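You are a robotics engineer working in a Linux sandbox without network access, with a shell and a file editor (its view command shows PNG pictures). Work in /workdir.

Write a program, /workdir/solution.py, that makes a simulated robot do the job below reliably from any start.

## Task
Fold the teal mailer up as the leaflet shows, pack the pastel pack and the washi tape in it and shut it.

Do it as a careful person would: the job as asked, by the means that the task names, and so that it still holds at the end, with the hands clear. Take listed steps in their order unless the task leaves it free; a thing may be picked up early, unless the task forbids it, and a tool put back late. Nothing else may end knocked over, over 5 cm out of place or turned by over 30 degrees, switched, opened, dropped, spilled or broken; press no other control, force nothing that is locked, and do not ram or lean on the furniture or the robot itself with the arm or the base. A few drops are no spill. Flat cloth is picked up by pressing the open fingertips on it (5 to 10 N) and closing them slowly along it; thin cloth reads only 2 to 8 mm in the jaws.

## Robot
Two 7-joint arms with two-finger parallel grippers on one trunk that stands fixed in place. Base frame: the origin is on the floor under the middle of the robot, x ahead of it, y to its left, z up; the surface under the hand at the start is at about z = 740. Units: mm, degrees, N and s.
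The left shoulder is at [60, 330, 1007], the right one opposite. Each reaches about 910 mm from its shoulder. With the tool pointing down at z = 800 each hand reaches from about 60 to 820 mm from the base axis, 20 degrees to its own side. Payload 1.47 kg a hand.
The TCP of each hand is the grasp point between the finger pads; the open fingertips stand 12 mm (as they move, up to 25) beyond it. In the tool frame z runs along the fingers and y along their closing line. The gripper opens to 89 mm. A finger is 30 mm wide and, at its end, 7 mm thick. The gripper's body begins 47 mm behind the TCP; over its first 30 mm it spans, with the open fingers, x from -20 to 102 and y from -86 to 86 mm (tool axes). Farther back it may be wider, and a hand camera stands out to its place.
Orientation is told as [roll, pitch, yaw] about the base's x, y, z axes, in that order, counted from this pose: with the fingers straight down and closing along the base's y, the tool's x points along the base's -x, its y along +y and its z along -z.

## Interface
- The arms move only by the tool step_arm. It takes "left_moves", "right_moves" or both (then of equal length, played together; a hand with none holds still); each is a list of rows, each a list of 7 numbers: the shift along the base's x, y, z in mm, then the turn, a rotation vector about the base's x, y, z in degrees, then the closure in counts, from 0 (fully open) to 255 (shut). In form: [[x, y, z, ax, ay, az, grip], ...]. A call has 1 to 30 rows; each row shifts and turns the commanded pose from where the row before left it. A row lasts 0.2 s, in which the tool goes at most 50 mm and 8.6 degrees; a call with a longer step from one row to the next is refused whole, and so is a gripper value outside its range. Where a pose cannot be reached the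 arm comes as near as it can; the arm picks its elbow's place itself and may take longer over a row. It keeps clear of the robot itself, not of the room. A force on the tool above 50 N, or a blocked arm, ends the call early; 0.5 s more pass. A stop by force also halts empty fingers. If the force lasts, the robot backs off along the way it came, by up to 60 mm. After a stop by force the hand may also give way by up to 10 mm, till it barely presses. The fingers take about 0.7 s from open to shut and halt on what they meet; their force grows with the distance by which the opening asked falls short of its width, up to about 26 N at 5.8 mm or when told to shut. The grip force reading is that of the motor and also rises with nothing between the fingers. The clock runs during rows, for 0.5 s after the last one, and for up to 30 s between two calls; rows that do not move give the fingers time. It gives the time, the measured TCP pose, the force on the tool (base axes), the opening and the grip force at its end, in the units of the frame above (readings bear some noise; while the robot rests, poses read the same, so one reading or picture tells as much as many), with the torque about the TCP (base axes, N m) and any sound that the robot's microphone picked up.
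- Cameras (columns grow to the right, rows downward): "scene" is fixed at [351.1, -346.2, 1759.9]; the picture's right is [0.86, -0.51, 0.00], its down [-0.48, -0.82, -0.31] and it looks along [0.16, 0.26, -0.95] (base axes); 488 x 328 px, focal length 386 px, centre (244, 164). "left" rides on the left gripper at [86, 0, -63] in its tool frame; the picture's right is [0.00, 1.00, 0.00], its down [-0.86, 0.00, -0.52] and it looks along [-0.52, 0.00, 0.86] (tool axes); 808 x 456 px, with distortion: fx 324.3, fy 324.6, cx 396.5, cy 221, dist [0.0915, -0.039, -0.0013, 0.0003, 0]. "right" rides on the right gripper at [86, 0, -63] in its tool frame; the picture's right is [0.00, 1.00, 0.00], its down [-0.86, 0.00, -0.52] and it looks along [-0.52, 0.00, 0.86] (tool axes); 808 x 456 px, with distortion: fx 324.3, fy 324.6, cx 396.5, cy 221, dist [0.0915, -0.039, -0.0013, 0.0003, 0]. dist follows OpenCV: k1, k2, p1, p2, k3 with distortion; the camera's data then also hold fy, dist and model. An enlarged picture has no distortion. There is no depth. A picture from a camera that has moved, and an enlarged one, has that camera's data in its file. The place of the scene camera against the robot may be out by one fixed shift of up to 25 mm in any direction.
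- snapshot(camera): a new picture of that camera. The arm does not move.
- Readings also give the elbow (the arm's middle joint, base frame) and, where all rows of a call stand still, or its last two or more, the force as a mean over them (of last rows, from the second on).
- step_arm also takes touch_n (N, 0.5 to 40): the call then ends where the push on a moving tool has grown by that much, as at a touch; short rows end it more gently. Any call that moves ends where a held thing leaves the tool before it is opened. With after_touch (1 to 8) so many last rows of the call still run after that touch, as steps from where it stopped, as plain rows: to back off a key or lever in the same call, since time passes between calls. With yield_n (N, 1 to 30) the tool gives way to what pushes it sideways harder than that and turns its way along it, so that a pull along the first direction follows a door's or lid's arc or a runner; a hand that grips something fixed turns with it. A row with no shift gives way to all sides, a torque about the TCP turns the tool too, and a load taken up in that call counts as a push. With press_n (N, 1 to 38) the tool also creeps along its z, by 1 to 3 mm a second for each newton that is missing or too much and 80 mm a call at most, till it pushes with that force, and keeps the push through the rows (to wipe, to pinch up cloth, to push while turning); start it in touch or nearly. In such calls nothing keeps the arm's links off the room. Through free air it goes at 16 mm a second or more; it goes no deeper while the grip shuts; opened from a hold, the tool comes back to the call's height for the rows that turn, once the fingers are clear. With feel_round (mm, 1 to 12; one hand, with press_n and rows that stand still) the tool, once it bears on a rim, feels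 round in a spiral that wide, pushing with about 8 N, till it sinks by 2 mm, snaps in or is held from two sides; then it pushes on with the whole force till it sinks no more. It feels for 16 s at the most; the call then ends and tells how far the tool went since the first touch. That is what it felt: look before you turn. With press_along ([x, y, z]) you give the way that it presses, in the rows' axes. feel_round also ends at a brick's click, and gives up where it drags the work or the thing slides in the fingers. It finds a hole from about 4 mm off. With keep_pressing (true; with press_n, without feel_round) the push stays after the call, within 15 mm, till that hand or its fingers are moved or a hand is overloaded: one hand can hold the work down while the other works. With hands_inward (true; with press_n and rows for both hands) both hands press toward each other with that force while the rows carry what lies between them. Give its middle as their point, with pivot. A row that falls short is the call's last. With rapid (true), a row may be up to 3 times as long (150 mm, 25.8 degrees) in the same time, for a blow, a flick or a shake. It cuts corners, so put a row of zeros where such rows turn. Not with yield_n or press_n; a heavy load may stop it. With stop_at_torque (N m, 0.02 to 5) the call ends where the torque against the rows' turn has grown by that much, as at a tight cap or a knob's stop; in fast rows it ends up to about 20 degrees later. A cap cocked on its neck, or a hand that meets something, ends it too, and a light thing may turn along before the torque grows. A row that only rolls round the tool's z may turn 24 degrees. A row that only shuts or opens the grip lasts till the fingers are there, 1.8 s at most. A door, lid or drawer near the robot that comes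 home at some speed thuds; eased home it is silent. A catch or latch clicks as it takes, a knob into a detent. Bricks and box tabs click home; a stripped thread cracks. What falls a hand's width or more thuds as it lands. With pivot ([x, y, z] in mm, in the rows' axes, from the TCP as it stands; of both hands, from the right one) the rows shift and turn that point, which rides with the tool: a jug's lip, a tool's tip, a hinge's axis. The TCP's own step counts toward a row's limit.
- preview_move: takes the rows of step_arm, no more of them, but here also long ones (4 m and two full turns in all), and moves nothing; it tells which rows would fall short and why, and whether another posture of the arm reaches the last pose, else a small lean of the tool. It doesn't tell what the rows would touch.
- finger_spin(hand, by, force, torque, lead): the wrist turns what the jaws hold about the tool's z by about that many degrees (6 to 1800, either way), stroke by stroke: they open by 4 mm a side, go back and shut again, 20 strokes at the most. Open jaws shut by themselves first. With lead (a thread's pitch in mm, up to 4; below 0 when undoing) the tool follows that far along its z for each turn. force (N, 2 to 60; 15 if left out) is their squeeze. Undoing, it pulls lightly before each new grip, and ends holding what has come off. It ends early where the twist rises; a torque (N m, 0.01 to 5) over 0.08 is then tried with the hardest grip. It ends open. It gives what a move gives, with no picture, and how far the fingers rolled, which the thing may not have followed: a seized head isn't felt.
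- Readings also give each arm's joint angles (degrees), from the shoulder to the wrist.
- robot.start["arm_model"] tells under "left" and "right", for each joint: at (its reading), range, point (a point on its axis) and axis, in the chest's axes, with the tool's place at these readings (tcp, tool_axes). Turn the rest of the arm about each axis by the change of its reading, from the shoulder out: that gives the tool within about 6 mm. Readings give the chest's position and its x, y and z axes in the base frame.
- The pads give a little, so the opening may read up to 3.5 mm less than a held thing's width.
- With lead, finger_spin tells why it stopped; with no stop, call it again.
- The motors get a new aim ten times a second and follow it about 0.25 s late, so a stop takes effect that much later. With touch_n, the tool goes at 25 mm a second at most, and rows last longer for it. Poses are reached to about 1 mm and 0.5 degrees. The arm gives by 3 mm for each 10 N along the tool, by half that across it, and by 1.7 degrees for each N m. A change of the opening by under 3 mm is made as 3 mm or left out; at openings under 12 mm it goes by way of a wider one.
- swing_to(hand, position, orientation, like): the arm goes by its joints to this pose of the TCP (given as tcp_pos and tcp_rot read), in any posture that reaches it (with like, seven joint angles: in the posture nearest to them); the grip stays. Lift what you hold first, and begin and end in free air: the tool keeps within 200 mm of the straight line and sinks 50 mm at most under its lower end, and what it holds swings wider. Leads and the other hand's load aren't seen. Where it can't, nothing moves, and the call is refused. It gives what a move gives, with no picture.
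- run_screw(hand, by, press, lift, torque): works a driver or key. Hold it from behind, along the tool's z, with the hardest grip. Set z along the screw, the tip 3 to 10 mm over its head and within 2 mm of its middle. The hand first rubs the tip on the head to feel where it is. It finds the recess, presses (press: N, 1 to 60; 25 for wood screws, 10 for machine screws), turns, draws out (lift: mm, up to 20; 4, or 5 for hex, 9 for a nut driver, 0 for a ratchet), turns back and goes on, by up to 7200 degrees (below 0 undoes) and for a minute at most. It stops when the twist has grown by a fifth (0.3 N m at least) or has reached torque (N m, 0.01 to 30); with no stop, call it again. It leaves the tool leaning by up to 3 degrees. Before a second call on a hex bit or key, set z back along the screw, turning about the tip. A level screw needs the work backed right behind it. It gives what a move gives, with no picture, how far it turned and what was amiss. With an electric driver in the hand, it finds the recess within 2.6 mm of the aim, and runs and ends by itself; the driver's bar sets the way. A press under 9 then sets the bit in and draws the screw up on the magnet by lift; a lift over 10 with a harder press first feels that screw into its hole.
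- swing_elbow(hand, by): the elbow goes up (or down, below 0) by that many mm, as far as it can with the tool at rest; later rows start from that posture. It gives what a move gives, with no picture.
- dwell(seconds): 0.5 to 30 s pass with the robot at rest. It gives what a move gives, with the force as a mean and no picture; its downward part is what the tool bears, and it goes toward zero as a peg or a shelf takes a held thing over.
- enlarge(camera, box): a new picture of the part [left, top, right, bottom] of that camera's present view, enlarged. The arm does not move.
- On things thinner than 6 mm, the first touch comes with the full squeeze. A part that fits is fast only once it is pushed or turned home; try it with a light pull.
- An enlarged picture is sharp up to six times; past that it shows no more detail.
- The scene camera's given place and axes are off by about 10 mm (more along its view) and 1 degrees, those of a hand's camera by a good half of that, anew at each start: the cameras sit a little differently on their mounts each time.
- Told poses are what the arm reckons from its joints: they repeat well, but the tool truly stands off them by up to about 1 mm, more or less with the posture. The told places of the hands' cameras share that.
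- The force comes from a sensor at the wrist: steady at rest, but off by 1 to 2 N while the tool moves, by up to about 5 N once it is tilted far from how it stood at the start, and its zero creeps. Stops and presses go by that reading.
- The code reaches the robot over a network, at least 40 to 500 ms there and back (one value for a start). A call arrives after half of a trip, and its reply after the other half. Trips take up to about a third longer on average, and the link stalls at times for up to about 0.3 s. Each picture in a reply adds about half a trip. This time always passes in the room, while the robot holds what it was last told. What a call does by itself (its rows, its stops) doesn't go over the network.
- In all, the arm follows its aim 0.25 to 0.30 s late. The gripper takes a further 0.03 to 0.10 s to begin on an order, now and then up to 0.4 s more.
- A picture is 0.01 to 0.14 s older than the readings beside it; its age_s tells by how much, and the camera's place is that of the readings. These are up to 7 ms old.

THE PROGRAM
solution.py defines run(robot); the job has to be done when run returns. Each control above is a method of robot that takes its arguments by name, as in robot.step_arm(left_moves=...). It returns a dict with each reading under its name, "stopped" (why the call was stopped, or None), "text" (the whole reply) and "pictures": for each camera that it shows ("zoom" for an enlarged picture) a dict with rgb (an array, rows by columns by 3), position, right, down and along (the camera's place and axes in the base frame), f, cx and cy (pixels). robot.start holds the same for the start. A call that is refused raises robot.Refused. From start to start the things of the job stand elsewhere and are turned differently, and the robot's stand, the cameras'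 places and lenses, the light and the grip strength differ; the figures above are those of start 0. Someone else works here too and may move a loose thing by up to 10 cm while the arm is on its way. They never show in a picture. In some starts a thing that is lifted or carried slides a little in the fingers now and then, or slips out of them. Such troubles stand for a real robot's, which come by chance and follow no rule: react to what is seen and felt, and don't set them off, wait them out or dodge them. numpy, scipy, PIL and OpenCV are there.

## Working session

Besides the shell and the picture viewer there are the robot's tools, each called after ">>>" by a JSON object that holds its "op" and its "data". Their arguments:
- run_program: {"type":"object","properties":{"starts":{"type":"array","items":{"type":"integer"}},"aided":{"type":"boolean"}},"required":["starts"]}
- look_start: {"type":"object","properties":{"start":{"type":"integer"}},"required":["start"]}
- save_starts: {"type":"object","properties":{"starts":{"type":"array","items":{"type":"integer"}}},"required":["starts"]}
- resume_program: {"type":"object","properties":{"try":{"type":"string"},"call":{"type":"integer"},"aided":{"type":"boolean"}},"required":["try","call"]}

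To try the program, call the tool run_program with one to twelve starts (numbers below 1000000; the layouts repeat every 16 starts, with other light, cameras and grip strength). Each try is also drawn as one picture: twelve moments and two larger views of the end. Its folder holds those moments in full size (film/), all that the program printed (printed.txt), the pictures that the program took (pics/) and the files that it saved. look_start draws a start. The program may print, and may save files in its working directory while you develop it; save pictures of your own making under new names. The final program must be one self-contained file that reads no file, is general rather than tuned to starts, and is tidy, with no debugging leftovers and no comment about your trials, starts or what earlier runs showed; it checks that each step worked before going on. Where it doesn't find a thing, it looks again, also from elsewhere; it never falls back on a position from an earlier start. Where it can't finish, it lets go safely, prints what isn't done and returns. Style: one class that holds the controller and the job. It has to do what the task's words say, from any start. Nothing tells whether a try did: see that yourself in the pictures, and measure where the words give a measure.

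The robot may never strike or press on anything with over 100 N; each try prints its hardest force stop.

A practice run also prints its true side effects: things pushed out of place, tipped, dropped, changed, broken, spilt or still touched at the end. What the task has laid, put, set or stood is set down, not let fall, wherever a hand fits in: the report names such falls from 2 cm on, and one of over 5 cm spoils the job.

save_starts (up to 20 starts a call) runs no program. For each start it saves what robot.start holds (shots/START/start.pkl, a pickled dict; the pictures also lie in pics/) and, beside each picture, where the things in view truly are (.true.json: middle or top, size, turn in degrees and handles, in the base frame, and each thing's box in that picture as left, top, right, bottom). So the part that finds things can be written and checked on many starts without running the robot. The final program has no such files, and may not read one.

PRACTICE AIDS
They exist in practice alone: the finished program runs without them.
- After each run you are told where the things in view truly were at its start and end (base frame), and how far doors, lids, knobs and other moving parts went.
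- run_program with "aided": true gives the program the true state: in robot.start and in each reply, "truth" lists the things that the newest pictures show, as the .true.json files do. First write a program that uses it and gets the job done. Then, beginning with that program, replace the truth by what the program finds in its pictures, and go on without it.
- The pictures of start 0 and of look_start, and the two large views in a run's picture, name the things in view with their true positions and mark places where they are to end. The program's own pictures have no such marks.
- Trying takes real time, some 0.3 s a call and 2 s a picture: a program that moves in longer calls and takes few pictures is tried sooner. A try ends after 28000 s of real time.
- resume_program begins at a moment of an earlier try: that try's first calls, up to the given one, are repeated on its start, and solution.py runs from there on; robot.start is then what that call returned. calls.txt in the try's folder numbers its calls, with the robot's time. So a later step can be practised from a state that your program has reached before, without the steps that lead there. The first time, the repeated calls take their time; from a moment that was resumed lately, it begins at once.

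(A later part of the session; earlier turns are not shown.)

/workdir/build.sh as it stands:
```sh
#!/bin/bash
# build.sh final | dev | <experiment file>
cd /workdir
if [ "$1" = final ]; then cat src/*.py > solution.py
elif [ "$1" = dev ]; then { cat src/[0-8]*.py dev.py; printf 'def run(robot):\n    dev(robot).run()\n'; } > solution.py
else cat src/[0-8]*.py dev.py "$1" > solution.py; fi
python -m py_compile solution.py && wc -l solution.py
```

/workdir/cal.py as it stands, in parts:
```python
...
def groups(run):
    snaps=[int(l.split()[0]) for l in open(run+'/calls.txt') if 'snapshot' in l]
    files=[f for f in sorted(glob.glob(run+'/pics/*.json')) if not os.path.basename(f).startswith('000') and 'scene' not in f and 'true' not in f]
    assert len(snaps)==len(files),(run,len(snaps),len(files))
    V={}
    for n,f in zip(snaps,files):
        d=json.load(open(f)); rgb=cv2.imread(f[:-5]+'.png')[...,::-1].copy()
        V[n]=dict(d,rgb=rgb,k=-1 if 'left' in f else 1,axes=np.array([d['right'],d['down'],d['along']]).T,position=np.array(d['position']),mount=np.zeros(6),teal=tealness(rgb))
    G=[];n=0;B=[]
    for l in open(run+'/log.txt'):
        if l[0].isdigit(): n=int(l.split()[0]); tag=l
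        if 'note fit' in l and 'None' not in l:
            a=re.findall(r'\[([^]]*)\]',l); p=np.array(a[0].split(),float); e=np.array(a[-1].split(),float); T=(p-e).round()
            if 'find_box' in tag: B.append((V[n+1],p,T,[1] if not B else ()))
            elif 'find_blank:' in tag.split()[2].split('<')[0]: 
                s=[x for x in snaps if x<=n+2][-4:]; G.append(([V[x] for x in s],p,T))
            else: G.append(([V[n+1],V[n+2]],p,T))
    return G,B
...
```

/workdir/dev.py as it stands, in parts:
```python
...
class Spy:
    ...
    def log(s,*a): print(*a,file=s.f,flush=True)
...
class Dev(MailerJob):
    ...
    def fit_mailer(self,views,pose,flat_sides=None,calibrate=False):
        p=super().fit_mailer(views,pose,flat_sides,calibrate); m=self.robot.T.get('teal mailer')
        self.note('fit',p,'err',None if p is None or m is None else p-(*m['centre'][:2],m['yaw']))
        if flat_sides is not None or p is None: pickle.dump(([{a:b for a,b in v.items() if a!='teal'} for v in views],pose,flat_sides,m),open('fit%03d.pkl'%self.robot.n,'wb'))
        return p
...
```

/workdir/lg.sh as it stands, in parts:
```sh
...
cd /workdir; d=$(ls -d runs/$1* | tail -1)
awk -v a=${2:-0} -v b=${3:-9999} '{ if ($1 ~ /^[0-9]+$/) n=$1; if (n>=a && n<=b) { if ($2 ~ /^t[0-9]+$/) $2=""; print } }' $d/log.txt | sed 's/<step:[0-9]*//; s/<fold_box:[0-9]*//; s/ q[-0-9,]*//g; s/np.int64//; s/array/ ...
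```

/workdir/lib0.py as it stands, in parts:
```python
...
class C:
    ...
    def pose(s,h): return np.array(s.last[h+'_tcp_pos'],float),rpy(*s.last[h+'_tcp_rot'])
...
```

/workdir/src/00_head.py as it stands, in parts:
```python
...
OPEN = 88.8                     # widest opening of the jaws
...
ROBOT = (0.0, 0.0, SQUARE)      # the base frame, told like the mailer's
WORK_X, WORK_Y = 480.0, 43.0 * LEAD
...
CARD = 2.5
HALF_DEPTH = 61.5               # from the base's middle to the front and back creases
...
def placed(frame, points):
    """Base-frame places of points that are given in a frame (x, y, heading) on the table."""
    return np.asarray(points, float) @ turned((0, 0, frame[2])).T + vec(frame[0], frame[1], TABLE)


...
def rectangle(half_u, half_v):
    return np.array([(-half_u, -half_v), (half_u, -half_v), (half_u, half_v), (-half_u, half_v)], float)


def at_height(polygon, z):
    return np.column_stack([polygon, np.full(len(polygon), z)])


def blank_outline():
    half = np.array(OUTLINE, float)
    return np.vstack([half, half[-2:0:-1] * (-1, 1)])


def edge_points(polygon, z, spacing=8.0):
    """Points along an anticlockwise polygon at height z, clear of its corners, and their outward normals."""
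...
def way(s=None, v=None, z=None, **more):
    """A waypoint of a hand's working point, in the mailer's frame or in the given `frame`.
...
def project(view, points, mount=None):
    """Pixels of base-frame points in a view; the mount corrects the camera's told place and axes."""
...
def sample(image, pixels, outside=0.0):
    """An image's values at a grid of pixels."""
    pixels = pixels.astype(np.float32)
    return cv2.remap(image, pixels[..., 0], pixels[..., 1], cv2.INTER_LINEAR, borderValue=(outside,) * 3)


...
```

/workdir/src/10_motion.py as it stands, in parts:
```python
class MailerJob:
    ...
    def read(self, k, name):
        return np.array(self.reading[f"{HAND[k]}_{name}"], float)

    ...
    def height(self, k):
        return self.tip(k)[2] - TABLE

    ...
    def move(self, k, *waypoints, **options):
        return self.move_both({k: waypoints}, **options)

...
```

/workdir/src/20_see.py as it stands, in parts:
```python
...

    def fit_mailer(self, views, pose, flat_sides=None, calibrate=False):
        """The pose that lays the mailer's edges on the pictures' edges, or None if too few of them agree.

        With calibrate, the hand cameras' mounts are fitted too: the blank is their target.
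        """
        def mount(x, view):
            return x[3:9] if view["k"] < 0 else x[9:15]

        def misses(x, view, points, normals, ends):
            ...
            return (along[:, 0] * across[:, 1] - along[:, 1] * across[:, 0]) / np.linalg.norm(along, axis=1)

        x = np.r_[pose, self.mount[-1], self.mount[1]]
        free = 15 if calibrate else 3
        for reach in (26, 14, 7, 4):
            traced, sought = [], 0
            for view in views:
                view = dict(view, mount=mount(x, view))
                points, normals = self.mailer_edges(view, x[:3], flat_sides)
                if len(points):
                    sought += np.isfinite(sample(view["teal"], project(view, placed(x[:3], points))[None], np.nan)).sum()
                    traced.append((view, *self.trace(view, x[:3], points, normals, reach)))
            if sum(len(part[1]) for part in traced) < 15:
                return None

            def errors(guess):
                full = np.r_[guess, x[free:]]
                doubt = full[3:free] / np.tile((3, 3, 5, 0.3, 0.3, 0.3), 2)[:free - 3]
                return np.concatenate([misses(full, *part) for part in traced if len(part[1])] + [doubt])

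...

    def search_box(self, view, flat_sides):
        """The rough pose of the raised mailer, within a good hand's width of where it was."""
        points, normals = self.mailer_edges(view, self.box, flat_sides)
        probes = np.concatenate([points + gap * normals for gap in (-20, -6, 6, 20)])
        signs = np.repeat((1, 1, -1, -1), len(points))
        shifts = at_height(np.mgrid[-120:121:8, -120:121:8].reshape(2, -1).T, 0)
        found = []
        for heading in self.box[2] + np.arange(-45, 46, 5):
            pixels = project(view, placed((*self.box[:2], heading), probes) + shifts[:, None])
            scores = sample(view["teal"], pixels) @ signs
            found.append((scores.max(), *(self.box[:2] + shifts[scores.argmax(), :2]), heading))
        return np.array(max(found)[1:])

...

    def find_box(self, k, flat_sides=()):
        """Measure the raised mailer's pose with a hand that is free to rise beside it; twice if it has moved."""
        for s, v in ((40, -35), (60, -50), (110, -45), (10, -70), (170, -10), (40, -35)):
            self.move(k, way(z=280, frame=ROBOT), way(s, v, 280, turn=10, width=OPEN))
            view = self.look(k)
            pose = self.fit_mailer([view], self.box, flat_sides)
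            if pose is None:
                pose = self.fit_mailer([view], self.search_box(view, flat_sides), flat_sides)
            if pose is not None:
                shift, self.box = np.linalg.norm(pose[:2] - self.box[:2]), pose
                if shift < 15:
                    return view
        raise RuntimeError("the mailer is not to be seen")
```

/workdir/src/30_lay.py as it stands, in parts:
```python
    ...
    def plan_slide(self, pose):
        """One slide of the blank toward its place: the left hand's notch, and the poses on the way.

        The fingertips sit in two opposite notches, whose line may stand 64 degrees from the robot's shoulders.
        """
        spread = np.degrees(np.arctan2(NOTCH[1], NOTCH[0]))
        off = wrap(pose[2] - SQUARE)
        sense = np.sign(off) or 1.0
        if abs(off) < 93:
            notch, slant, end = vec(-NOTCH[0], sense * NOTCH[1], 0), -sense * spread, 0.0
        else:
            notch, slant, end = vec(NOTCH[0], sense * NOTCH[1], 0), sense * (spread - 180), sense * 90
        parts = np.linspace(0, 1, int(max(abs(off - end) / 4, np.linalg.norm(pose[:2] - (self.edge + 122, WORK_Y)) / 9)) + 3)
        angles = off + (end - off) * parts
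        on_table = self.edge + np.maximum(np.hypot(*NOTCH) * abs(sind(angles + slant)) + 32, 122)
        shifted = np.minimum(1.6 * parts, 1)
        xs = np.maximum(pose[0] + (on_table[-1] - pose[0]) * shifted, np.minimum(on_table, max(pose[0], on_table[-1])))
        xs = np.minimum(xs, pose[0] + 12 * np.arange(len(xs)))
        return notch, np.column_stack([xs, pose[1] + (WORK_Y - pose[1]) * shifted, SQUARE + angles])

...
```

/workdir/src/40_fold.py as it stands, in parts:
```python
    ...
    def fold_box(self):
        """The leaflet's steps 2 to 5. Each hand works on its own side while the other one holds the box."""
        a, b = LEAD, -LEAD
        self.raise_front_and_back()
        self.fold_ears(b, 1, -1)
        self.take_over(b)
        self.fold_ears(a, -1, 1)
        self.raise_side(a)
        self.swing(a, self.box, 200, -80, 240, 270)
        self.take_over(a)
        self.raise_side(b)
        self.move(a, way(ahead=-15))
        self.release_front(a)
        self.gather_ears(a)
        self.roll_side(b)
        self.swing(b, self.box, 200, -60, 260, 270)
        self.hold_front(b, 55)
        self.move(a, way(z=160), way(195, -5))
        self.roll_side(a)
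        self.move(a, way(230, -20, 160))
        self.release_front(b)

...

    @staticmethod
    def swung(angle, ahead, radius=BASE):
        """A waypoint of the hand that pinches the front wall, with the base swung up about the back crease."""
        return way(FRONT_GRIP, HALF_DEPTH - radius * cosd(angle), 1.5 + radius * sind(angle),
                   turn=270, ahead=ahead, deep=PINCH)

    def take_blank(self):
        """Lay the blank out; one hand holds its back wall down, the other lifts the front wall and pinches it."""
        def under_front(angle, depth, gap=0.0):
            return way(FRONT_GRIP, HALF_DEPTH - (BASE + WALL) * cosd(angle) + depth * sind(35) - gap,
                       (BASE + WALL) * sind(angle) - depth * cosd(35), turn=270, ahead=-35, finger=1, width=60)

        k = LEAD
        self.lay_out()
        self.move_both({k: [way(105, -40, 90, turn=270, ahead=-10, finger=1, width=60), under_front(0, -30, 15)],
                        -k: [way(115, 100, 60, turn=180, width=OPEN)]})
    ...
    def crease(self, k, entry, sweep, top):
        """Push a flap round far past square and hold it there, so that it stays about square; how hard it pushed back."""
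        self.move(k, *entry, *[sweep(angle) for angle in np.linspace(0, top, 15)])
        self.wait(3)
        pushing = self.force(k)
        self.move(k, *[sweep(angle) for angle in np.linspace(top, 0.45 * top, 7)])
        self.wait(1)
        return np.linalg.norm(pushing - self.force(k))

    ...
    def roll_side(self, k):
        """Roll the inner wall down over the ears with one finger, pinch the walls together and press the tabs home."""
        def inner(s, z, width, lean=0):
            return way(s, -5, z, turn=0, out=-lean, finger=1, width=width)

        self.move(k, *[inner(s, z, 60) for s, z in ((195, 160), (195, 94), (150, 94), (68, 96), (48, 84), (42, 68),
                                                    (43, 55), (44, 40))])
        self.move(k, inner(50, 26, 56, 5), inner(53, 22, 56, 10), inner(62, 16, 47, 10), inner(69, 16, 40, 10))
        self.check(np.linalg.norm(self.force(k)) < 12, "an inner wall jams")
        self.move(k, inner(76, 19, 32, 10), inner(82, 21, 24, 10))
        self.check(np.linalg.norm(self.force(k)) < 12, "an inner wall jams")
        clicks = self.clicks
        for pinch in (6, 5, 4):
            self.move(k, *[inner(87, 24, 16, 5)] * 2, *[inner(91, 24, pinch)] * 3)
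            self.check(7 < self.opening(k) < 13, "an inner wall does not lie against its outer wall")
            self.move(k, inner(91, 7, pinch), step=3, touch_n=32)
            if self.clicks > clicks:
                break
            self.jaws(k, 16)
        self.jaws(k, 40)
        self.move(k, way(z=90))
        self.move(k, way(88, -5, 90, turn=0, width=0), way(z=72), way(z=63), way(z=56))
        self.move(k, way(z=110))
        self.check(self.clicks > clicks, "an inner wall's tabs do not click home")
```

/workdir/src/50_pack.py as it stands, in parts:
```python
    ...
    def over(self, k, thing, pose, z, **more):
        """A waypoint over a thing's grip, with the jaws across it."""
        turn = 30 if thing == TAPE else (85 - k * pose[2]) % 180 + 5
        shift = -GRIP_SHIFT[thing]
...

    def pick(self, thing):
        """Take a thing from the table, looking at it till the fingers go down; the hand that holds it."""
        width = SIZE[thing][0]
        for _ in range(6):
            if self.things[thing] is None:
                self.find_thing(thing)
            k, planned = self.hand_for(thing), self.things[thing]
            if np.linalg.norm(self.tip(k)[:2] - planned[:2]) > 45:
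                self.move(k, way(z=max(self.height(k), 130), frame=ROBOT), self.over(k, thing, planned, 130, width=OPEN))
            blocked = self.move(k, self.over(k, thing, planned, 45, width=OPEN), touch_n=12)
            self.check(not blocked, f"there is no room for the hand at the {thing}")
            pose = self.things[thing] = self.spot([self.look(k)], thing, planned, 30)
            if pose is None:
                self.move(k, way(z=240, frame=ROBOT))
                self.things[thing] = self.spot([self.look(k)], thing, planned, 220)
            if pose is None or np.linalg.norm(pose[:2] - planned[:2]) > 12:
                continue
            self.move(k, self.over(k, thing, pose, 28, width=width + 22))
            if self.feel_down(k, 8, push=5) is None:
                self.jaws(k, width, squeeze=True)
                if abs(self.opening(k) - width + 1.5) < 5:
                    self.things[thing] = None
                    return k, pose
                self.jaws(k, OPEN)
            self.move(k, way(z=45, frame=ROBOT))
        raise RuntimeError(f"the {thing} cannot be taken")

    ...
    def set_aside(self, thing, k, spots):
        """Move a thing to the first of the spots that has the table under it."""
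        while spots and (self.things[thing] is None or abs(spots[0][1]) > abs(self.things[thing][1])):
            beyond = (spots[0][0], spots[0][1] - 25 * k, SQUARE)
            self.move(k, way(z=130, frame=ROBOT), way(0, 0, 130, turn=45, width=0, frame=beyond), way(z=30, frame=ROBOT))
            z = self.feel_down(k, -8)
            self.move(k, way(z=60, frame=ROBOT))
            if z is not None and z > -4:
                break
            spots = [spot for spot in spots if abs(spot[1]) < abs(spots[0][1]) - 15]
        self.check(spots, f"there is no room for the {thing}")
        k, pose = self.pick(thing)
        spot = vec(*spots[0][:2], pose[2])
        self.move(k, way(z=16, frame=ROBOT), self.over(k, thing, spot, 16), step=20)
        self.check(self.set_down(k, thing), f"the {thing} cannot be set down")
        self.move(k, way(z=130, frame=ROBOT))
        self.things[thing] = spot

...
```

```bash
cd /workdir && python - <<'E'
def sub(f,a,b):
    s=open(f).read(); assert s.count(a)==1,(f,a,s.count(a)); open(f,'w').write(s.replace(a,b))
f='src/40_fold.py'
sub(f,'way(88, -5, 90, turn=0, width=0)','way(90, -5, 90, turn=0, width=0)')
sub(f,'((195, 160), (195, 94), (150, 94)','((205, 160), (205, 80), (150, 94)')
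sub(f,'way(z=160), way(195, -5))','way(z=160), way(205, -5))')
sub(f,'''        """Push a flap round far past square and hold it there, so that it stays about square; how hard it pushed back."""''',
'''        """Hold a flap far past square, so that it stays about square; the force with which it pushed back."""''')
f='src/20_see.py'
s=open(f).read()
a=s.index('    @staticmethod\n    def mailer_edges'); b=s.index('    @staticmethod\n    def trace')
s=s[:a]+'''    @staticmethod
    def mailer_edges(view, pose, raised):
        """Points and outward normals, in its frame, where the flat or raised mailer stands out against the table."""
        if not raised:
            return edge_points(blank_outline(), CARD)
        rim = rectangle(99.5, HALF_DEPTH)
        lid = [(u, v, z) for u in (-150, 150) for v, z in ((55, 70), (10, 250), (110, 250), (70, 70))]
        points, normals = map(np.vstack, zip(edge_points(rim, 0), edge_points(rim, 65)))
        covered = np.zeros(view["teal"].shape, np.float32)
        for solid in (np.vstack([at_height(rim, 0), at_height(rim, 65)]), lid):
            cv2.fillConvexPoly(covered, cv2.convexHull(np.int32(project(view, placed(pose, solid)))), 1)
        free = sample(covered, project(view, placed(pose, points + 5 * normals))[None], 1)[0] < 0.5
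        return points[free], normals[free]

'''+s[b:]
open(f,'w').write(s)
sub(f,'def fit_mailer(self, views, pose, flat_sides=None, calibrate=False)','def fit_mailer(self, views, pose, raised=False, calibrate=False)')
sub(f,'self.mailer_edges(view, x[:3], flat_sides)','self.mailer_edges(view, x[:3], raised)')
sub(f,'''                    sought += np.isfinite(sample(view["teal"], project(view, placed(x[:3], points))[None], np.nan)).sum()
''','''                    pixels = project(view, placed(x[:3], points))
                    sought += np.isfinite(sample(view["teal"], pixels[None], np.nan)).sum()
''')
sub(f,'def search_box(self, view, flat_sides)','def search_box(self, view)')
sub(f,'self.mailer_edges(view, self.box, flat_sides)','self.mailer_edges(view, self.box, raised=True)')
sub(f,'def find_box(self, k, flat_sides=())','def find_box(self, k)')
sub(f,'self.fit_mailer([view], self.box, flat_sides)','self.fit_mailer([view], self.box, raised=True)')
sub(f,'self.fit_mailer([view], self.search_box(view, flat_sides), flat_sides)','self.fit_mailer([view], self.search_box(view), raised=True)')
sub('src/30_lay.py','''        parts = np.linspace(0, 1, int(max(abs(off - end) / 4, np.linalg.norm(pose[:2] - (self.edge + 122, WORK_Y)) / 9)) + 3)
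''','''        distance = np.linalg.norm(pose[:2] - (self.edge + 122, WORK_Y))
        parts = np.linspace(0, 1, int(max(abs(off - end) / 4, distance / 9)) + 3)
''')
sub('src/50_pack.py','''                self.move(k, way(z=max(self.height(k), 130), frame=ROBOT), self.over(k, thing, planned, 130, width=OPEN))
''','''                self.move(k, way(z=max(self.height(k), 130), frame=ROBOT),
                          self.over(k, thing, planned, 130, width=OPEN))
''')
sub('src/50_pack.py','''            self.move(k, way(z=130, frame=ROBOT), way(0, 0, 130, turn=45, width=0, frame=beyond), way(z=30, frame=ROBOT))
''','''            self.move(k, way(z=130, frame=ROBOT), way(0, 0, 130, turn=45, width=0, frame=beyond),
                      way(z=30, frame=ROBOT))
''')
s=open('dev.py').read()
s=s.replace('flat_sides=None,','raised=False,').replace('super().fit_mailer(views,pose,flat_sides,calibrate)','super().fit_mailer(views,pose,raised,calibrate)').replace('if flat_sides is not None or p is None','if raised or p is None').replace('pose,flat_sides,m)','pose,raised,m)')
open('dev.py','w').write(s)
E
grep -n flat_sides src/*.py dev.py; awk 'length>120{print FILENAME": "FNR": "length}' src/*.py; ./build.sh dev
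cat > nt.sh <<'E'
#!/bin/bash
# nt.sh RUN : events, worst fit errors and weakest signals of each start of a batch
cd /workdir
for d in runs/$1*; do python - $d <<'P'
import sys,re,numpy as np
L=open(sys.argv[1]+'/log.txt').read().split('\n')
fit=[np.array(re.findall(r'\[([^]]*)\]',l)[-1].split(),float) for l in L if 'note fit' in l and 'None' not in l]
print(sys.argv[1][5:],'fit',abs(np.array(fit)).max(0) if fit else None,'none',sum('note fit None' in l for l in L),
 'ear',max([float(l.split()[-1]) for l in L if 'note ear' in l],default=None),'flaps',[l.split()[-1] for l in L if 'note crease' in l][-3:],
 'drags',sum('roll_side' in l and 'jaws' in l for l in L),'calls',sum(l[:1].isdigit() for l in L))
for l in L:
    if ('#' in l and 'heard: click' not in l) or 'LET GO' in l or 'REFUSED' in l: print('   ',re.sub(r' q[-0-9,]*','',l)[:200])
P
done
E
```

```text
1154 solution.py
```

>>> {"op": "run_program", "data": {"starts": [69,72,74,77,78,79], "aided": true}}

```text
start 69: the program ran to its end; ended at 519 s after 246 calls; force stops 0; side effects: none; picture: runs/068_start69/film.png
truly, at the start (base frame, mm): teal mailer middle [448.0, 31.0, 741.0], turned -101.0 degrees; pastel pack middle [506.0, 360.0, 749.0], turned -175.0 degrees; teal mailer inside top [452.0, 30.0, 743.0], turned -101.0 degrees; washi tape middle [466.0, -290.0, 749.0], turned -58.0 degrees; teal mailer right back ear middle [515.0, -107.0, 741.0], turned to 0.0 degrees (shut 90.0, open 0.0); teal mailer right lid wing middle [609.0, -113.0, 741.0], turned to 0.0 degrees (shut 90.0, open 0.0); teal mailer right inner wall middle [411.0, -165.0, 741.0], turned to 0.0 degrees (shut 90.0, open 0.0); teal mailer right wall top middle [417.0, -131.0, 741.0], turned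 to 0.0 degrees (shut 90.0, open 0.0); teal mailer right outer wall middle [424.0, -97.0, 741.0], turned to 0.0 degrees (shut 90.0, open 0.0); teal mailer left front ear middle [381.0, 168.0, 741.0], turned to -0.0 degrees (shut 90.0, open 0.0); teal mailer lid middle [629.0, -4.0, 741.0], turned to -0.0 degrees (shut 90.0, open 0.0); teal mailer left outer wall middle [473.0, 158.0, 741.0], turned to 0.0 degrees (shut 90.0, open 0.0); teal mailer left wall top middle [479.0, 193.0, 741.0], turned to 0.0 degrees (shut 90.0, open 0.0); teal mailer back wall middle [540.0, 13.0, 741.0], turned to -0.0 degrees (shut 90.0, open 0.0); teal mailer left inner wall middle [486.0, 226.0, 741.0], turned to 0.0 degrees (shut 90.0, open 0.0); teal mailer tuck flap middle [716.0, -21.0, 741.0], turned to -0.0 degrees (shut 90.0, open 0.0)
truly, at the end (base frame, mm): teal mailer middle [480.0, -44.0, 741.0], turned -91.0 degrees; pastel pack middle [483.0, 7.0, 752.0], turned 89.0 degrees; teal mailer inside top [484.0, -44.0, 743.0], turned -91.0 degrees; washi tape middle [468.0, -64.0, 752.0], turned -28.0 degrees; teal mailer left wall top middle [482.0, 51.0, 805.0], turned to 88.5 degrees (shut 90.0, open 0.0); teal mailer left lid wing middle [482.0, 43.0, 779.0], turned to 89.1 degrees (shut 90.0, open 0.0); teal mailer left outer wall middle [482.0, 55.0, 773.0], turned to 89.6 degrees (shut 90.0, open 0.0); teal mailer left inner wall middle [482.0, 47.0, 774.0], turned to 90.9 degrees (shut 90.0, open 0.0); teal mailer right wall top middle [478.0, -139.0, 804.0], turned to 90.4 degrees (shut 90.0, open 0.0); teal mailer front wall middle [418.0, -43.0, 773.0], turned to 89.3 degrees (shut 90.0, open 0.0); teal mailer tuck flap middle [421.0, -43.0, 772.0], turned to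 88.2 degrees (shut 90.0, open 0.0); teal mailer lid middle [480.0, -44.0, 802.0], turned to 91.4 degrees (shut 90.0, open 0.0); teal mailer right outer wall middle [477.0, -142.0, 773.0], turned to 89.6 degrees (shut 90.0, open 0.0); teal mailer right lid wing middle [478.0, -130.0, 779.0], turned to 91.3 degrees (shut 90.0, open 0.0); teal mailer right inner wall middle [478.0, -135.0, 773.0], turned to 88.9 degrees (shut 90.0, open 0.0); teal mailer back wall middle [541.0, -45.0, 773.0], turned to 90.9 degrees (shut 90.0, open 0.0)
truly, parts that move: teal mailer right back ear turns from 90 (shut) to 0 (open) degrees: 0 at the start, 0 to 150.9 on the way, 89.6 at the end; teal mailer right lid wing turns from 90 (shut) to 0 (open) degrees: 0 at the start, 0 to 159.9 on the way, 91.3 at the end; teal mailer right inner wall turns from 90 (shut) to 0 (open) degrees: 0 at the start, 0 to 109 on the way, 88.9 at the end; teal mailer right wall top turns from 90 (shut) to 0 (open) degrees: 0 at the start, 0 to 97.6 on the way, 90.4 at the end; teal mailer right outer wall turns from 90 (shut) to 0 (open) degrees: 0 at the start, -0.4 to 90.5 on the way, 89.6 at the end; teal mailer left front ear turns from 90 (shut) to 0 (open) degrees: -0 at the start, -0 to 161.4 on the way, 89.5 at the end; teal mailer lid turns from 90 (shut) to 0 (open) degrees: -0 at the start, -3.1 to 91.4 on the way, 91.4 at the end; teal mailer left outer wall turns from 90 (shut) to 0 (open) degrees: 0 at the start, -2.2 to 90.7 on the way, 89.6 at the end
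The mailer is folded, packed and shut.

start 72: the program ran to its end; ended at 587 s after 257 calls; force stops 0; side effects: none; picture: runs/068_start72/film.png
truly, at the start (base frame, mm): teal mailer middle [581.0, -122.0, 741.0], turned 50.0 degrees; pastel pack middle [481.0, 243.0, 749.0], turned 53.0 degrees; teal mailer inside top [578.0, -120.0, 743.0], turned 50.0 degrees; washi tape middle [487.0, -418.0, 749.0], turned -66.0 degrees; teal mailer right lid wing middle [509.0, 81.0, 741.0], turned to 0.0 degrees (shut 90.0, open 0.0); teal mailer tuck flap middle [372.0, 51.0, 741.0], turned to -0.0 degrees (shut 90.0, open 0.0); teal mailer lid middle [439.0, -5.0, 741.0], turned to 0.0 degrees (shut 90.0, open 0.0); teal mailer right back ear middle [589.0, 30.0, 741.0], turned to 0.0 degrees (shut 90.0, open 0.0); teal mailer back wall middle [510.0, -63.0, 741.0], turned to -0.0 degrees (shut 90.0, open 0.0); teal mailer left lid wing middle [368.0, -89.0, 741.0], turned to 0.0 degrees (shut 90.0, open 0.0); teal mailer left inner wall middle [455.0, -276.0, 741.0], turned to 0.0 degrees (shut 90.0, open 0.0); teal mailer left wall top middle [476.0, -250.0, 741.0], turned to 0.0 degrees (shut 90.0, open 0.0); teal mailer right outer wall middle [664.0, -22.0, 741.0], turned to 0.0 degrees (shut 90.0, open 0.0); teal mailer left back ear middle [433.0, -158.0, 741.0], turned to 0.0 degrees (shut 90.0, open 0.0); teal mailer left outer wall middle [499.0, -223.0, 741.0], turned to 0.0 degrees (shut 90.0, open 0.0); teal mailer right wall top middle [686.0, 5.0, 741.0], turned to 0.0 degrees (shut 90.0, open 0.0)
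truly, at the end (base frame, mm): teal mailer middle [482.0, -43.0, 741.0], turned -91.0 degrees; pastel pack middle [485.0, 9.0, 752.0], turned -91.0 degrees; teal mailer inside top [486.0, -43.0, 743.0], turned -91.0 degrees; washi tape middle [473.0, -61.0, 752.0], turned -38.0 degrees; teal mailer left wall top middle [483.0, 52.0, 804.0], turned to 92.7 degrees (shut 90.0, open 0.0); teal mailer left lid wing middle [483.0, 44.0, 779.0], turned to 89.0 degrees (shut 90.0, open 0.0); teal mailer left outer wall middle [483.0, 56.0, 773.0], turned to 89.6 degrees (shut 90.0, open 0.0); teal mailer left inner wall middle [483.0, 48.0, 773.0], turned to 86.7 degrees (shut 90.0, open 0.0); teal mailer right wall top middle [481.0, -138.0, 805.0], turned to 89.7 degrees (shut 90.0, open 0.0); teal mailer front wall middle [420.0, -42.0, 773.0], turned to 89.4 degrees (shut 90.0, open 0.0); teal mailer tuck flap middle [423.0, -42.0, 772.0], turned to 88.2 degrees (shut 90.0, open 0.0); teal mailer lid middle [482.0, -43.0, 802.0], turned to 91.4 degrees (shut 90.0, open 0.0); teal mailer right outer wall middle [481.0, -141.0, 773.0], turned to 89.6 degrees (shut 90.0, open 0.0); teal mailer right lid wing middle [481.0, -129.0, 779.0], turned to 92.2 degrees (shut 90.0, open 0.0); teal mailer right inner wall middle [481.0, -134.0, 774.0], turned to 89.6 degrees (shut 90.0, open 0.0); teal mailer back wall middle [543.0, -44.0, 773.0], turned to 90.8 degrees (shut 90.0, open 0.0)
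truly, parts that move: teal mailer right lid wing turns from 90 (shut) to 0 (open) degrees: 0 at the start, 0 to 160.2 on the way, 92.2 at the end; teal mailer tuck flap turns from 90 (shut) to 0 (open) degrees: -0 at the start, -0 to 132 on the way, 88.2 at the end; teal mailer lid turns from 90 (shut) to 0 (open) degrees: 0 at the start, -3.6 to 91.4 on the way, 91.4 at the end; teal mailer right back ear turns from 90 (shut) to 0 (open) degrees: 0 at the start, 0 to 154 on the way, 89.6 at the end; teal mailer back wall turns from 90 (shut) to 0 (open) degrees: -0 at the start, -0 to 130.6 on the way, 90.8 at the end; teal mailer left lid wing turns from 90 (shut) to 0 (open) degrees: 0 at the start, -0.5 to 151.6 on the way, 89 at the end; teal mailer left inner wall turns from 90 (shut) to 0 (open) degrees: 0 at the start, 0 to 107.8 on the way, 86.7 at the end; teal mailer left wall top turns from 90 (shut) to 0 (open) degrees: 0 at the start, 0 to 99.6 on the way, 92.7 at the end
The mailer is folded, packed and shut.

start 74: the program ran to its end; ended at 543 s after 247 calls; force stops 0; side effects: none; picture: runs/068_start74/film.png
truly, at the start (base frame, mm): teal mailer middle [541.0, 97.0, 741.0], turned -48.0 degrees; pastel pack middle [514.0, 382.0, 749.0], turned -24.0 degrees; teal mailer inside top [544.0, 100.0, 743.0], turned -48.0 degrees; washi tape middle [545.0, -253.0, 749.0], turned -111.0 degrees; teal mailer right front ear middle [555.0, -55.0, 741.0], turned to -0.0 degrees (shut 90.0, open 0.0); teal mailer front wall middle [472.0, 35.0, 741.0], turned to 0.0 degrees (shut 90.0, open 0.0); teal mailer left inner wall middle [407.0, 245.0, 741.0], turned to 0.0 degrees (shut 90.0, open 0.0); teal mailer right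 outer wall middle [628.0, 1.0, 741.0], turned to 0.0 degrees (shut 90.0, open 0.0); teal mailer left wall top middle [430.0, 220.0, 741.0], turned to 0.0 degrees (shut 90.0, open 0.0); teal mailer right wall top middle [651.0, -25.0, 741.0], turned to 0.0 degrees (shut 90.0, open 0.0); teal mailer left outer wall middle [453.0, 194.0, 741.0], turned to 0.0 degrees (shut 90.0, open 0.0); teal mailer right inner wall middle [674.0, -50.0, 741.0], turned to 0.0 degrees (shut 90.0, open 0.0); teal mailer left front ear middle [391.0, 127.0, 741.0], turned to -0.0 degrees (shut 90.0, open 0.0); teal mailer left back ear middle [527.0, 250.0, 741.0], turned to 0.0 degrees (shut 90.0, open 0.0); teal mailer right back ear middle [691.0, 68.0, 741.0], turned to 0.0 degrees (shut 90.0, open 0.0); teal mailer left lid wing middle [604.0, 304.0, 741.0], turned to 0.0 degrees (shut 90.0, open 0.0)
truly, at the end (base frame, mm): teal mailer middle [479.0, -44.0, 741.0], turned -90.0 degrees; pastel pack middle [481.0, 8.0, 752.0], turned -90.0 degrees; teal mailer inside top [483.0, -44.0, 743.0], turned -90.0 degrees; washi tape middle [468.0, -62.0, 752.0], turned -80.0 degrees; teal mailer left wall top middle [479.0, 51.0, 805.0], turned to 90.3 degrees (shut 90.0, open 0.0); teal mailer left lid wing middle [479.0, 43.0, 779.0], turned to 89.1 degrees (shut 90.0, open 0.0); teal mailer left outer wall middle [479.0, 55.0, 773.0], turned to 89.6 degrees (shut 90.0, open 0.0); teal mailer left inner wall middle [479.0, 47.0, 773.0], turned to 89.1 degrees (shut 90.0, open 0.0); teal mailer right wall top middle [480.0, -139.0, 804.0], turned to 92.0 degrees (shut 90.0, open 0.0); teal mailer front wall middle [417.0, -44.0, 773.0], turned to 89.3 degrees (shut 90.0, open 0.0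); teal mailer tuck flap middle [420.0, -44.0, 772.0], turned to 88.5 degrees (shut 90.0, open 0.0); teal mailer lid middle [480.0, -44.0, 802.0], turned to 91.1 degrees (shut 90.0, open 0.0); teal mailer right outer wall middle [480.0, -143.0, 773.0], turned to 89.6 degrees (shut 90.0, open 0.0); teal mailer right lid wing middle [480.0, -131.0, 779.0], turned to 90.4 degrees (shut 90.0, open 0.0); teal mailer right inner wall middle [480.0, -135.0, 773.0], turned to 87.3 degrees (shut 90.0, open 0.0); teal mailer back wall middle [540.0, -44.0, 773.0], turned to 91.1 degrees (shut 90.0, open 0.0)
truly, parts that move: teal mailer right front ear turns from 90 (shut) to 0 (open) degrees: -0 at the start, -0 to 155.2 on the way, 89.5 at the end; teal mailer front wall turns from 90 (shut) to 0 (open) degrees: 0 at the start, -31.4 to 120.6 on the way, 89.3 at the end; teal mailer left inner wall turns from 90 (shut) to 0 (open) degrees: 0 at the start, 0 to 108.3 on the way, 89.1 at the end; teal mailer right outer wall turns from 90 (shut) to 0 (open) degrees: 0 at the start, -0.9 to 90.5 on the way, 89.6 at the end; teal mailer left wall top turns from 90 (shut) to 0 (open) degrees: 0 at the start, 0 to 99.6 on the way, 90.3 at the end; teal mailer right wall top turns from 90 (shut) to 0 (open) degrees: 0 at the start, 0 to 97.4 on the way, 92 at the end; teal mailer left outer wall turns from 90 (shut) to 0 (open) degrees: 0 at the start, -2.2 to 90.6 on the way, 89.6 at the end; teal mailer right inner wall turns from 90 (shut) to 0 (open) degrees: 0 at the start, 0 to 110.3 on the way, 87.3 at the end
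The mailer is folded, packed and shut.

start 77: the program ran to its end; ended at 661 s after 270 calls; force stops 0; side effects: none; picture: runs/068_start77/film.png
truly, at the start (base frame, mm): teal mailer middle [629.0, 188.0, 741.0], turned 157.0 degrees; pastel pack middle [502.0, 441.0, 749.0], turned 43.0 degrees; teal mailer inside top [627.0, 184.0, 743.0], turned 157.0 degrees; washi tape middle [518.0, -233.0, 749.0], turned -112.0 degrees; teal mailer tuck flap middle [523.0, -63.0, 741.0], turned to -0.0 degrees (shut 90.0, open 0.0); teal mailer right lid wing middle [455.0, 60.0, 741.0], turned to 0.0 degrees (shut 90.0, open 0.0); teal mailer lid middle [557.0, 18.0, 741.0], turned to 0.0 degrees (shut 90.0, open 0.0); teal mailer left lid wing middle [658.0, -26.0, 741.0], turned to 0.0 degrees (shut 90.0, open 0.0); teal mailer right inner wall middle [446.0, 266.0, 741.0], turned to 0.0 degrees (shut 90.0, open 0.0); teal mailer back wall middle [593.0, 102.0, 741.0], turned to -0.0 degrees (shut 90.0, open 0.0); teal mailer right back ear middle [481.0, 151.0, 741.0], turned to 0.0 degrees (shut 90.0, open 0.0); teal mailer right wall top middle [477.0, 252.0, 741.0], turned to 0.0 degrees (shut 90.0, open 0.0); teal mailer right outer wall middle [509.0, 239.0, 741.0], turned to 0.0 degrees (shut 90.0, open 0.0); teal mailer right front ear middle [552.0, 320.0, 741.0], turned to -0.0 degrees (shut 90.0, open 0.0); teal mailer left back ear middle [706.0, 56.0, 741.0], turned to 0.0 degrees (shut 90.0, open 0.0); teal mailer front wall middle [665.0, 273.0, 741.0], turned to 0.0 degrees (shut 90.0, open 0.0)
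truly, at the end (base frame, mm): teal mailer middle [476.0, -41.0, 741.0], turned -89.0 degrees; pastel pack middle [476.0, 11.0, 752.0], turned -89.0 degrees; teal mailer inside top [480.0, -41.0, 743.0], turned -89.0 degrees; washi tape middle [464.0, -58.0, 752.0], turned -78.0 degrees; teal mailer left wall top middle [475.0, 54.0, 804.0], turned to 90.9 degrees (shut 90.0, open 0.0); teal mailer left lid wing middle [476.0, 46.0, 779.0], turned to 89.1 degrees (shut 90.0, open 0.0); teal mailer left outer wall middle [475.0, 57.0, 773.0], turned to 89.6 degrees (shut 90.0, open 0.0); teal mailer left inner wall middle [475.0, 50.0, 773.0], turned to 88.5 degrees (shut 90.0, open 0.0); teal mailer right wall top middle [478.0, -136.0, 804.0], turned to 92.6 degrees (shut 90.0, open 0.0); teal mailer front wall middle [415.0, -42.0, 773.0], turned to 89.4 degrees (shut 90.0, open 0.0); teal mailer tuck flap middle [418.0, -42.0, 772.0], turned to 88.1 degrees (shut 90.0, open 0.0); teal mailer lid middle [477.0, -41.0, 802.0], turned to 91.5 degrees (shut 90.0, open 0.0); teal mailer right outer wall middle [478.0, -140.0, 773.0], turned to 89.6 degrees (shut 90.0, open 0.0); teal mailer right lid wing middle [478.0, -128.0, 779.0], turned to 90.9 degrees (shut 90.0, open 0.0); teal mailer right inner wall middle [478.0, -133.0, 773.0], turned to 86.8 degrees (shut 90.0, open 0.0); teal mailer back wall middle [537.0, -40.0, 773.0], turned to 90.7 degrees (shut 90.0, open 0.0)
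truly, parts that move: teal mailer tuck flap turns from 90 (shut) to 0 (open) degrees: -0 at the start, -0 to 130.8 on the way, 88.1 at the end; teal mailer right lid wing turns from 90 (shut) to 0 (open) degrees: 0 at the start, 0 to 157.5 on the way, 90.9 at the end; teal mailer lid turns from 90 (shut) to 0 (open) degrees: 0 at the start, -3.7 to 91.5 on the way, 91.5 at the end; teal mailer left lid wing turns from 90 (shut) to 0 (open) degrees: 0 at the start, -0.5 to 151.9 on the way, 89.1 at the end; teal mailer right inner wall turns from 90 (shut) to 0 (open) degrees: 0 at the start, 0 to 109.1 on the way, 86.8 at the end; teal mailer back wall turns from 90 (shut) to 0 (open) degrees: -0 at the start, -0 to 129.6 on the way, 90.7 at the end; teal mailer right back ear turns from 90 (shut) to 0 (open) degrees: 0 at the start, 0 to 149.7 on the way, 89.6 at the end; teal mailer right wall top turns from 90 (shut) to 0 (open) degrees: 0 at the start, -0.3 to 99.4 on the way, 92.6 at the end
The mailer is folded, packed and shut.

start 78: the program ran to its end; ended at 574 s after 268 calls; force stops 0; side effects: none; picture: runs/068_start78/film.png
truly, at the start (base frame, mm): teal mailer middle [522.0, -58.0, 741.0], turned -70.0 degrees; pastel pack middle [588.0, 185.0, 749.0], turned -158.0 degrees; teal mailer inside top [525.0, -56.0, 743.0], turned -70.0 degrees; washi tape middle [518.0, -456.0, 749.0], turned -70.0 degrees; teal mailer left inner wall middle [455.0, 130.0, 741.0], turned to 0.0 degrees (shut 90.0, open 0.0); teal mailer left wall top middle [467.0, 98.0, 741.0], turned to 0.0 degrees (shut 90.0, open 0.0); teal mailer left outer wall middle [478.0, 65.0, 741.0], turned to 0.0 degrees (shut 90.0, open 0.0); teal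 mailer left front ear middle [394.0, 27.0, 741.0], turned to -0.0 degrees (shut 90.0, open 0.0); teal mailer left back ear middle [567.0, 88.0, 741.0], turned to 0.0 degrees (shut 90.0, open 0.0); teal mailer right front ear middle [476.0, -204.0, 741.0], turned to -0.0 degrees (shut 90.0, open 0.0); teal mailer right wall top middle [577.0, -213.0, 741.0], turned to 0.0 degrees (shut 90.0, open 0.0); teal mailer right inner wall middle [588.0, -245.0, 741.0], turned to 0.0 degrees (shut 90.0, open 0.0); teal mailer right outer wall middle [565.0, -180.0, 741.0], turned to 0.0 degrees (shut 90.0, open 0.0); teal mailer left lid wing middle [660.0, 108.0, 741.0], turned to 0.0 degrees (shut 90.0, open 0.0); teal mailer front wall middle [434.0, -89.0, 741.0], turned to 0.0 degrees (shut 90.0, open 0.0); teal mailer back wall middle [609.0, -26.0, 741.0], turned to -0.0 degrees (shut 90.0, open 0.0)
truly, at the end (base frame, mm): teal mailer middle [480.0, -44.0, 741.0], turned -90.0 degrees; pastel pack middle [482.0, 5.0, 752.0], turned 91.0 degrees; teal mailer inside top [484.0, -44.0, 743.0], turned -90.0 degrees; washi tape middle [471.0, -64.0, 752.0], turned -41.0 degrees; teal mailer left wall top middle [480.0, 51.0, 805.0], turned to 89.0 degrees (shut 90.0, open 0.0); teal mailer left lid wing middle [481.0, 43.0, 779.0], turned to 89.1 degrees (shut 90.0, open 0.0); teal mailer left outer wall middle [480.0, 54.0, 773.0], turned to 89.6 degrees (shut 90.0, open 0.0); teal mailer left inner wall middle [480.0, 47.0, 774.0], turned to 90.4 degrees (shut 90.0, open 0.0); teal mailer right wall top middle [480.0, -140.0, 804.0], turned to 92.6 degrees (shut 90.0, open 0.0); teal mailer front wall middle [418.0, -45.0, 773.0], turned to 89.4 degrees (shut 90.0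, open 0.0); teal mailer tuck flap middle [421.0, -45.0, 772.0], turned to 88.1 degrees (shut 90.0, open 0.0); teal mailer lid middle [481.0, -44.0, 802.0], turned to 91.5 degrees (shut 90.0, open 0.0); teal mailer right outer wall middle [480.0, -143.0, 773.0], turned to 89.6 degrees (shut 90.0, open 0.0); teal mailer right lid wing middle [481.0, -131.0, 779.0], turned to 91.9 degrees (shut 90.0, open 0.0); teal mailer right inner wall middle [480.0, -136.0, 773.0], turned to 86.7 degrees (shut 90.0, open 0.0); teal mailer back wall middle [541.0, -44.0, 773.0], turned to 90.7 degrees (shut 90.0, open 0.0)
truly, parts that move: teal mailer left inner wall turns from 90 (shut) to 0 (open) degrees: 0 at the start, 0 to 109.6 on the way, 90.4 at the end; teal mailer left wall top turns from 90 (shut) to 0 (open) degrees: 0 at the start, 0 to 99.6 on the way, 89 at the end; teal mailer left outer wall turns from 90 (shut) to 0 (open) degrees: 0 at the start, -2.6 to 90.6 on the way, 89.6 at the end; teal mailer left front ear turns from 90 (shut) to 0 (open) degrees: -0 at the start, -0 to 157.9 on the way, 89.5 at the end; teal mailer left back ear turns from 90 (shut) to 0 (open) degrees: 0 at the start, 0 to 148.5 on the way, 89.5 at the end; teal mailer right front ear turns from 90 (shut) to 0 (open) degrees: -0 at the start, -0 to 153.2 on the way, 89.5 at the end; teal mailer right wall top turns from 90 (shut) to 0 (open) degrees: 0 at the start, 0 to 99.4 on the way, 92.6 at the end; teal mailer right inner wall turns from 90 (shut) to 0 (open) degrees: 0 at the start, 0 to 109.2 on the way, 86.7 at the end
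Trying again: stopped in row 8 (left hand): the held thing left the tool; the commanded pose is now the measured one.
The mailer is folded, packed and shut.

start 79: the program ran to its end; ended at 631 s after 311 calls; force stops 0; side effects: none; picture: runs/068_start79/film.png
truly, at the start (base frame, mm): teal mailer middle [588.0, 35.0, 741.0], turned 157.0 degrees; pastel pack middle [541.0, 246.0, 749.0], turned -2.0 degrees; teal mailer inside top [586.0, 31.0, 743.0], turned 157.0 degrees; washi tape middle [465.0, -354.0, 749.0], turned -114.0 degrees; teal mailer front wall middle [624.0, 120.0, 741.0], turned to 0.0 degrees (shut 90.0, open 0.0); teal mailer right front ear middle [511.0, 167.0, 741.0], turned to -0.0 degrees (shut 90.0, open 0.0); teal mailer left front ear middle [736.0, 71.0, 741.0], turned to -0.0 degrees (shut 90.0, open 0.0); teal mailer right outer wall middle [468.0, 86.0, 741.0], turned to 0.0 degrees (shut 90.0, open 0.0); teal mailer right wall top middle [436.0, 100.0, 741.0], turned to 0.0 degrees (shut 90.0, open 0.0); teal mailer tuck flap middle [480.0, -215.0, 741.0], turned to -0.0 degrees (shut 90.0, open 0.0); teal mailer right inner wall middle [405.0, 113.0, 741.0], turned to 0.0 degrees (shut 90.0, open 0.0); teal mailer right lid wing middle [413.0, -92.0, 741.0], turned to 0.0 degrees (shut 90.0, open 0.0); teal mailer lid middle [515.0, -135.0, 741.0], turned to 0.0 degrees (shut 90.0, open 0.0); teal mailer left outer wall middle [707.0, -17.0, 741.0], turned to 0.0 degrees (shut 90.0, open 0.0); teal mailer left wall top middle [739.0, -30.0, 741.0], turned to 0.0 degrees (shut 90.0, open 0.0); teal mailer back wall middle [551.0, -51.0, 741.0], turned to -0.0 degrees (shut 90.0, open 0.0)
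truly, at the end (base frame, mm): teal mailer middle [480.0, -43.0, 741.0], turned -90.0 degrees; pastel pack middle [487.0, 9.0, 752.0], turned -91.0 degrees; teal mailer inside top [484.0, -43.0, 743.0], turned -90.0 degrees; washi tape middle [471.0, -61.0, 752.0], turned -84.0 degrees; teal mailer left wall top middle [480.0, 52.0, 804.0], turned to 91.3 degrees (shut 90.0, open 0.0); teal mailer left lid wing middle [481.0, 44.0, 779.0], turned to 89.1 degrees (shut 90.0, open 0.0); teal mailer left outer wall middle [480.0, 55.0, 773.0], turned to 89.6 degrees (shut 90.0, open 0.0); teal mailer left inner wall middle [480.0, 48.0, 773.0], turned to 88.0 degrees (shut 90.0, open 0.0); teal mailer right wall top middle [480.0, -138.0, 804.0], turned to 92.1 degrees (shut 90.0, open 0.0); teal mailer front wall middle [418.0, -43.0, 773.0], turned to 89.4 degrees (shut 90.0, open 0.0); teal mailer tuck flap middle [421.0, -43.0, 772.0], turned to 88.1 degrees (shut 90.0, open 0.0); teal mailer lid middle [481.0, -43.0, 802.0], turned to 91.5 degrees (shut 90.0, open 0.0); teal mailer right outer wall middle [480.0, -142.0, 773.0], turned to 89.6 degrees (shut 90.0, open 0.0); teal mailer right lid wing middle [480.0, -130.0, 779.0], turned to 90.4 degrees (shut 90.0, open 0.0); teal mailer right inner wall middle [480.0, -134.0, 773.0], turned to 87.3 degrees (shut 90.0, open 0.0); teal mailer back wall middle [541.0, -43.0, 773.0], turned to 90.7 degrees (shut 90.0, open 0.0)
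truly, parts that move: teal mailer front wall turns from 90 (shut) to 0 (open) degrees: 0 at the start, -28.9 to 120.5 on the way, 89.4 at the end; teal mailer right front ear turns from 90 (shut) to 0 (open) degrees: -0 at the start, -0 to 154.9 on the way, 89.5 at the end; teal mailer left front ear turns from 90 (shut) to 0 (open) degrees: -0 at the start, -0 to 155.6 on the way, 89.5 at the end; teal mailer right outer wall turns from 90 (shut) to 0 (open) degrees: 0 at the start, -0.7 to 90.6 on the way, 89.6 at the end; teal mailer right wall top turns from 90 (shut) to 0 (open) degrees: 0 at the start, 0 to 99 on the way, 92.1 at the end; teal mailer tuck flap turns from 90 (shut) to 0 (open) degrees: -0 at the start, -0 to 132.2 on the way, 88.1 at the end; teal mailer right inner wall turns from 90 (shut) to 0 (open) degrees: 0 at the start, 0 to 109.8 on the way, 87.3 at the end; teal mailer right lid wing turns from 90 (shut) to 0 (open) degrees: 0 at the start, 0 to 158.2 on the way, 90.4 at the end
Trying again: a pose is out of reach.
The mailer is folded, packed and shut.
```

```bash
cd /workdir && ./nt.sh 068
```

```text
068_start69 fit [1.6 2.6 0.5] none 0 ear -0.91 flaps ['3.2', '1.89', '1.82'] drags 2 calls 221
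068_start72 fit [1.9 1.1 0.6] none 0 ear -0.89 flaps ['3.02', '1.31', '1.59'] drags 2 calls 228
068_start74 fit [0.8 1.3 0.5] none 0 ear -0.99 flaps ['3.2', '3.45', '1.18'] drags 2 calls 222
068_start77 fit [  1.6   1.6 360. ] none 1 ear -0.95 flaps ['2.79', '3.08', '1.55'] drags 2 calls 235
068_start78 fit [0.8 2.8 0.5] none 0 ear -0.94 flaps ['3.27', '2.43', '1.89'] drags 2 calls 239
    167 t338 put_in:985<step:1146 L 275,118,19 F0.2,0.1,1.0 w0.0 | d-1,0,-0 pack@-284,138,9/-97/0 #stopped in row 8 (left hand): the held thing left the tool; the commanded pose is now the measured one
       note LET GO stopped in row 8 (left hand): the held thing left the tool; the commanded pose is now the measured one
068_start79 fit [2.5 2.4 0.4] none 0 ear -0.85 flaps ['3.42', '1.56', '1.58'] drags 2 calls 269
    75 t139 take_blank:739<attempt:349 L 65,-72,96 F0.4,-2.0,-0.4 w60.4 R 113,101,1 F-3.0,2.4,17.6 w90.1 | d1,14,-1 tilt35 bw=35 fw=5 #left hand out of reach, approached as far as the arm can: row 10 (row
       note LET GO a pose is out of reach
```

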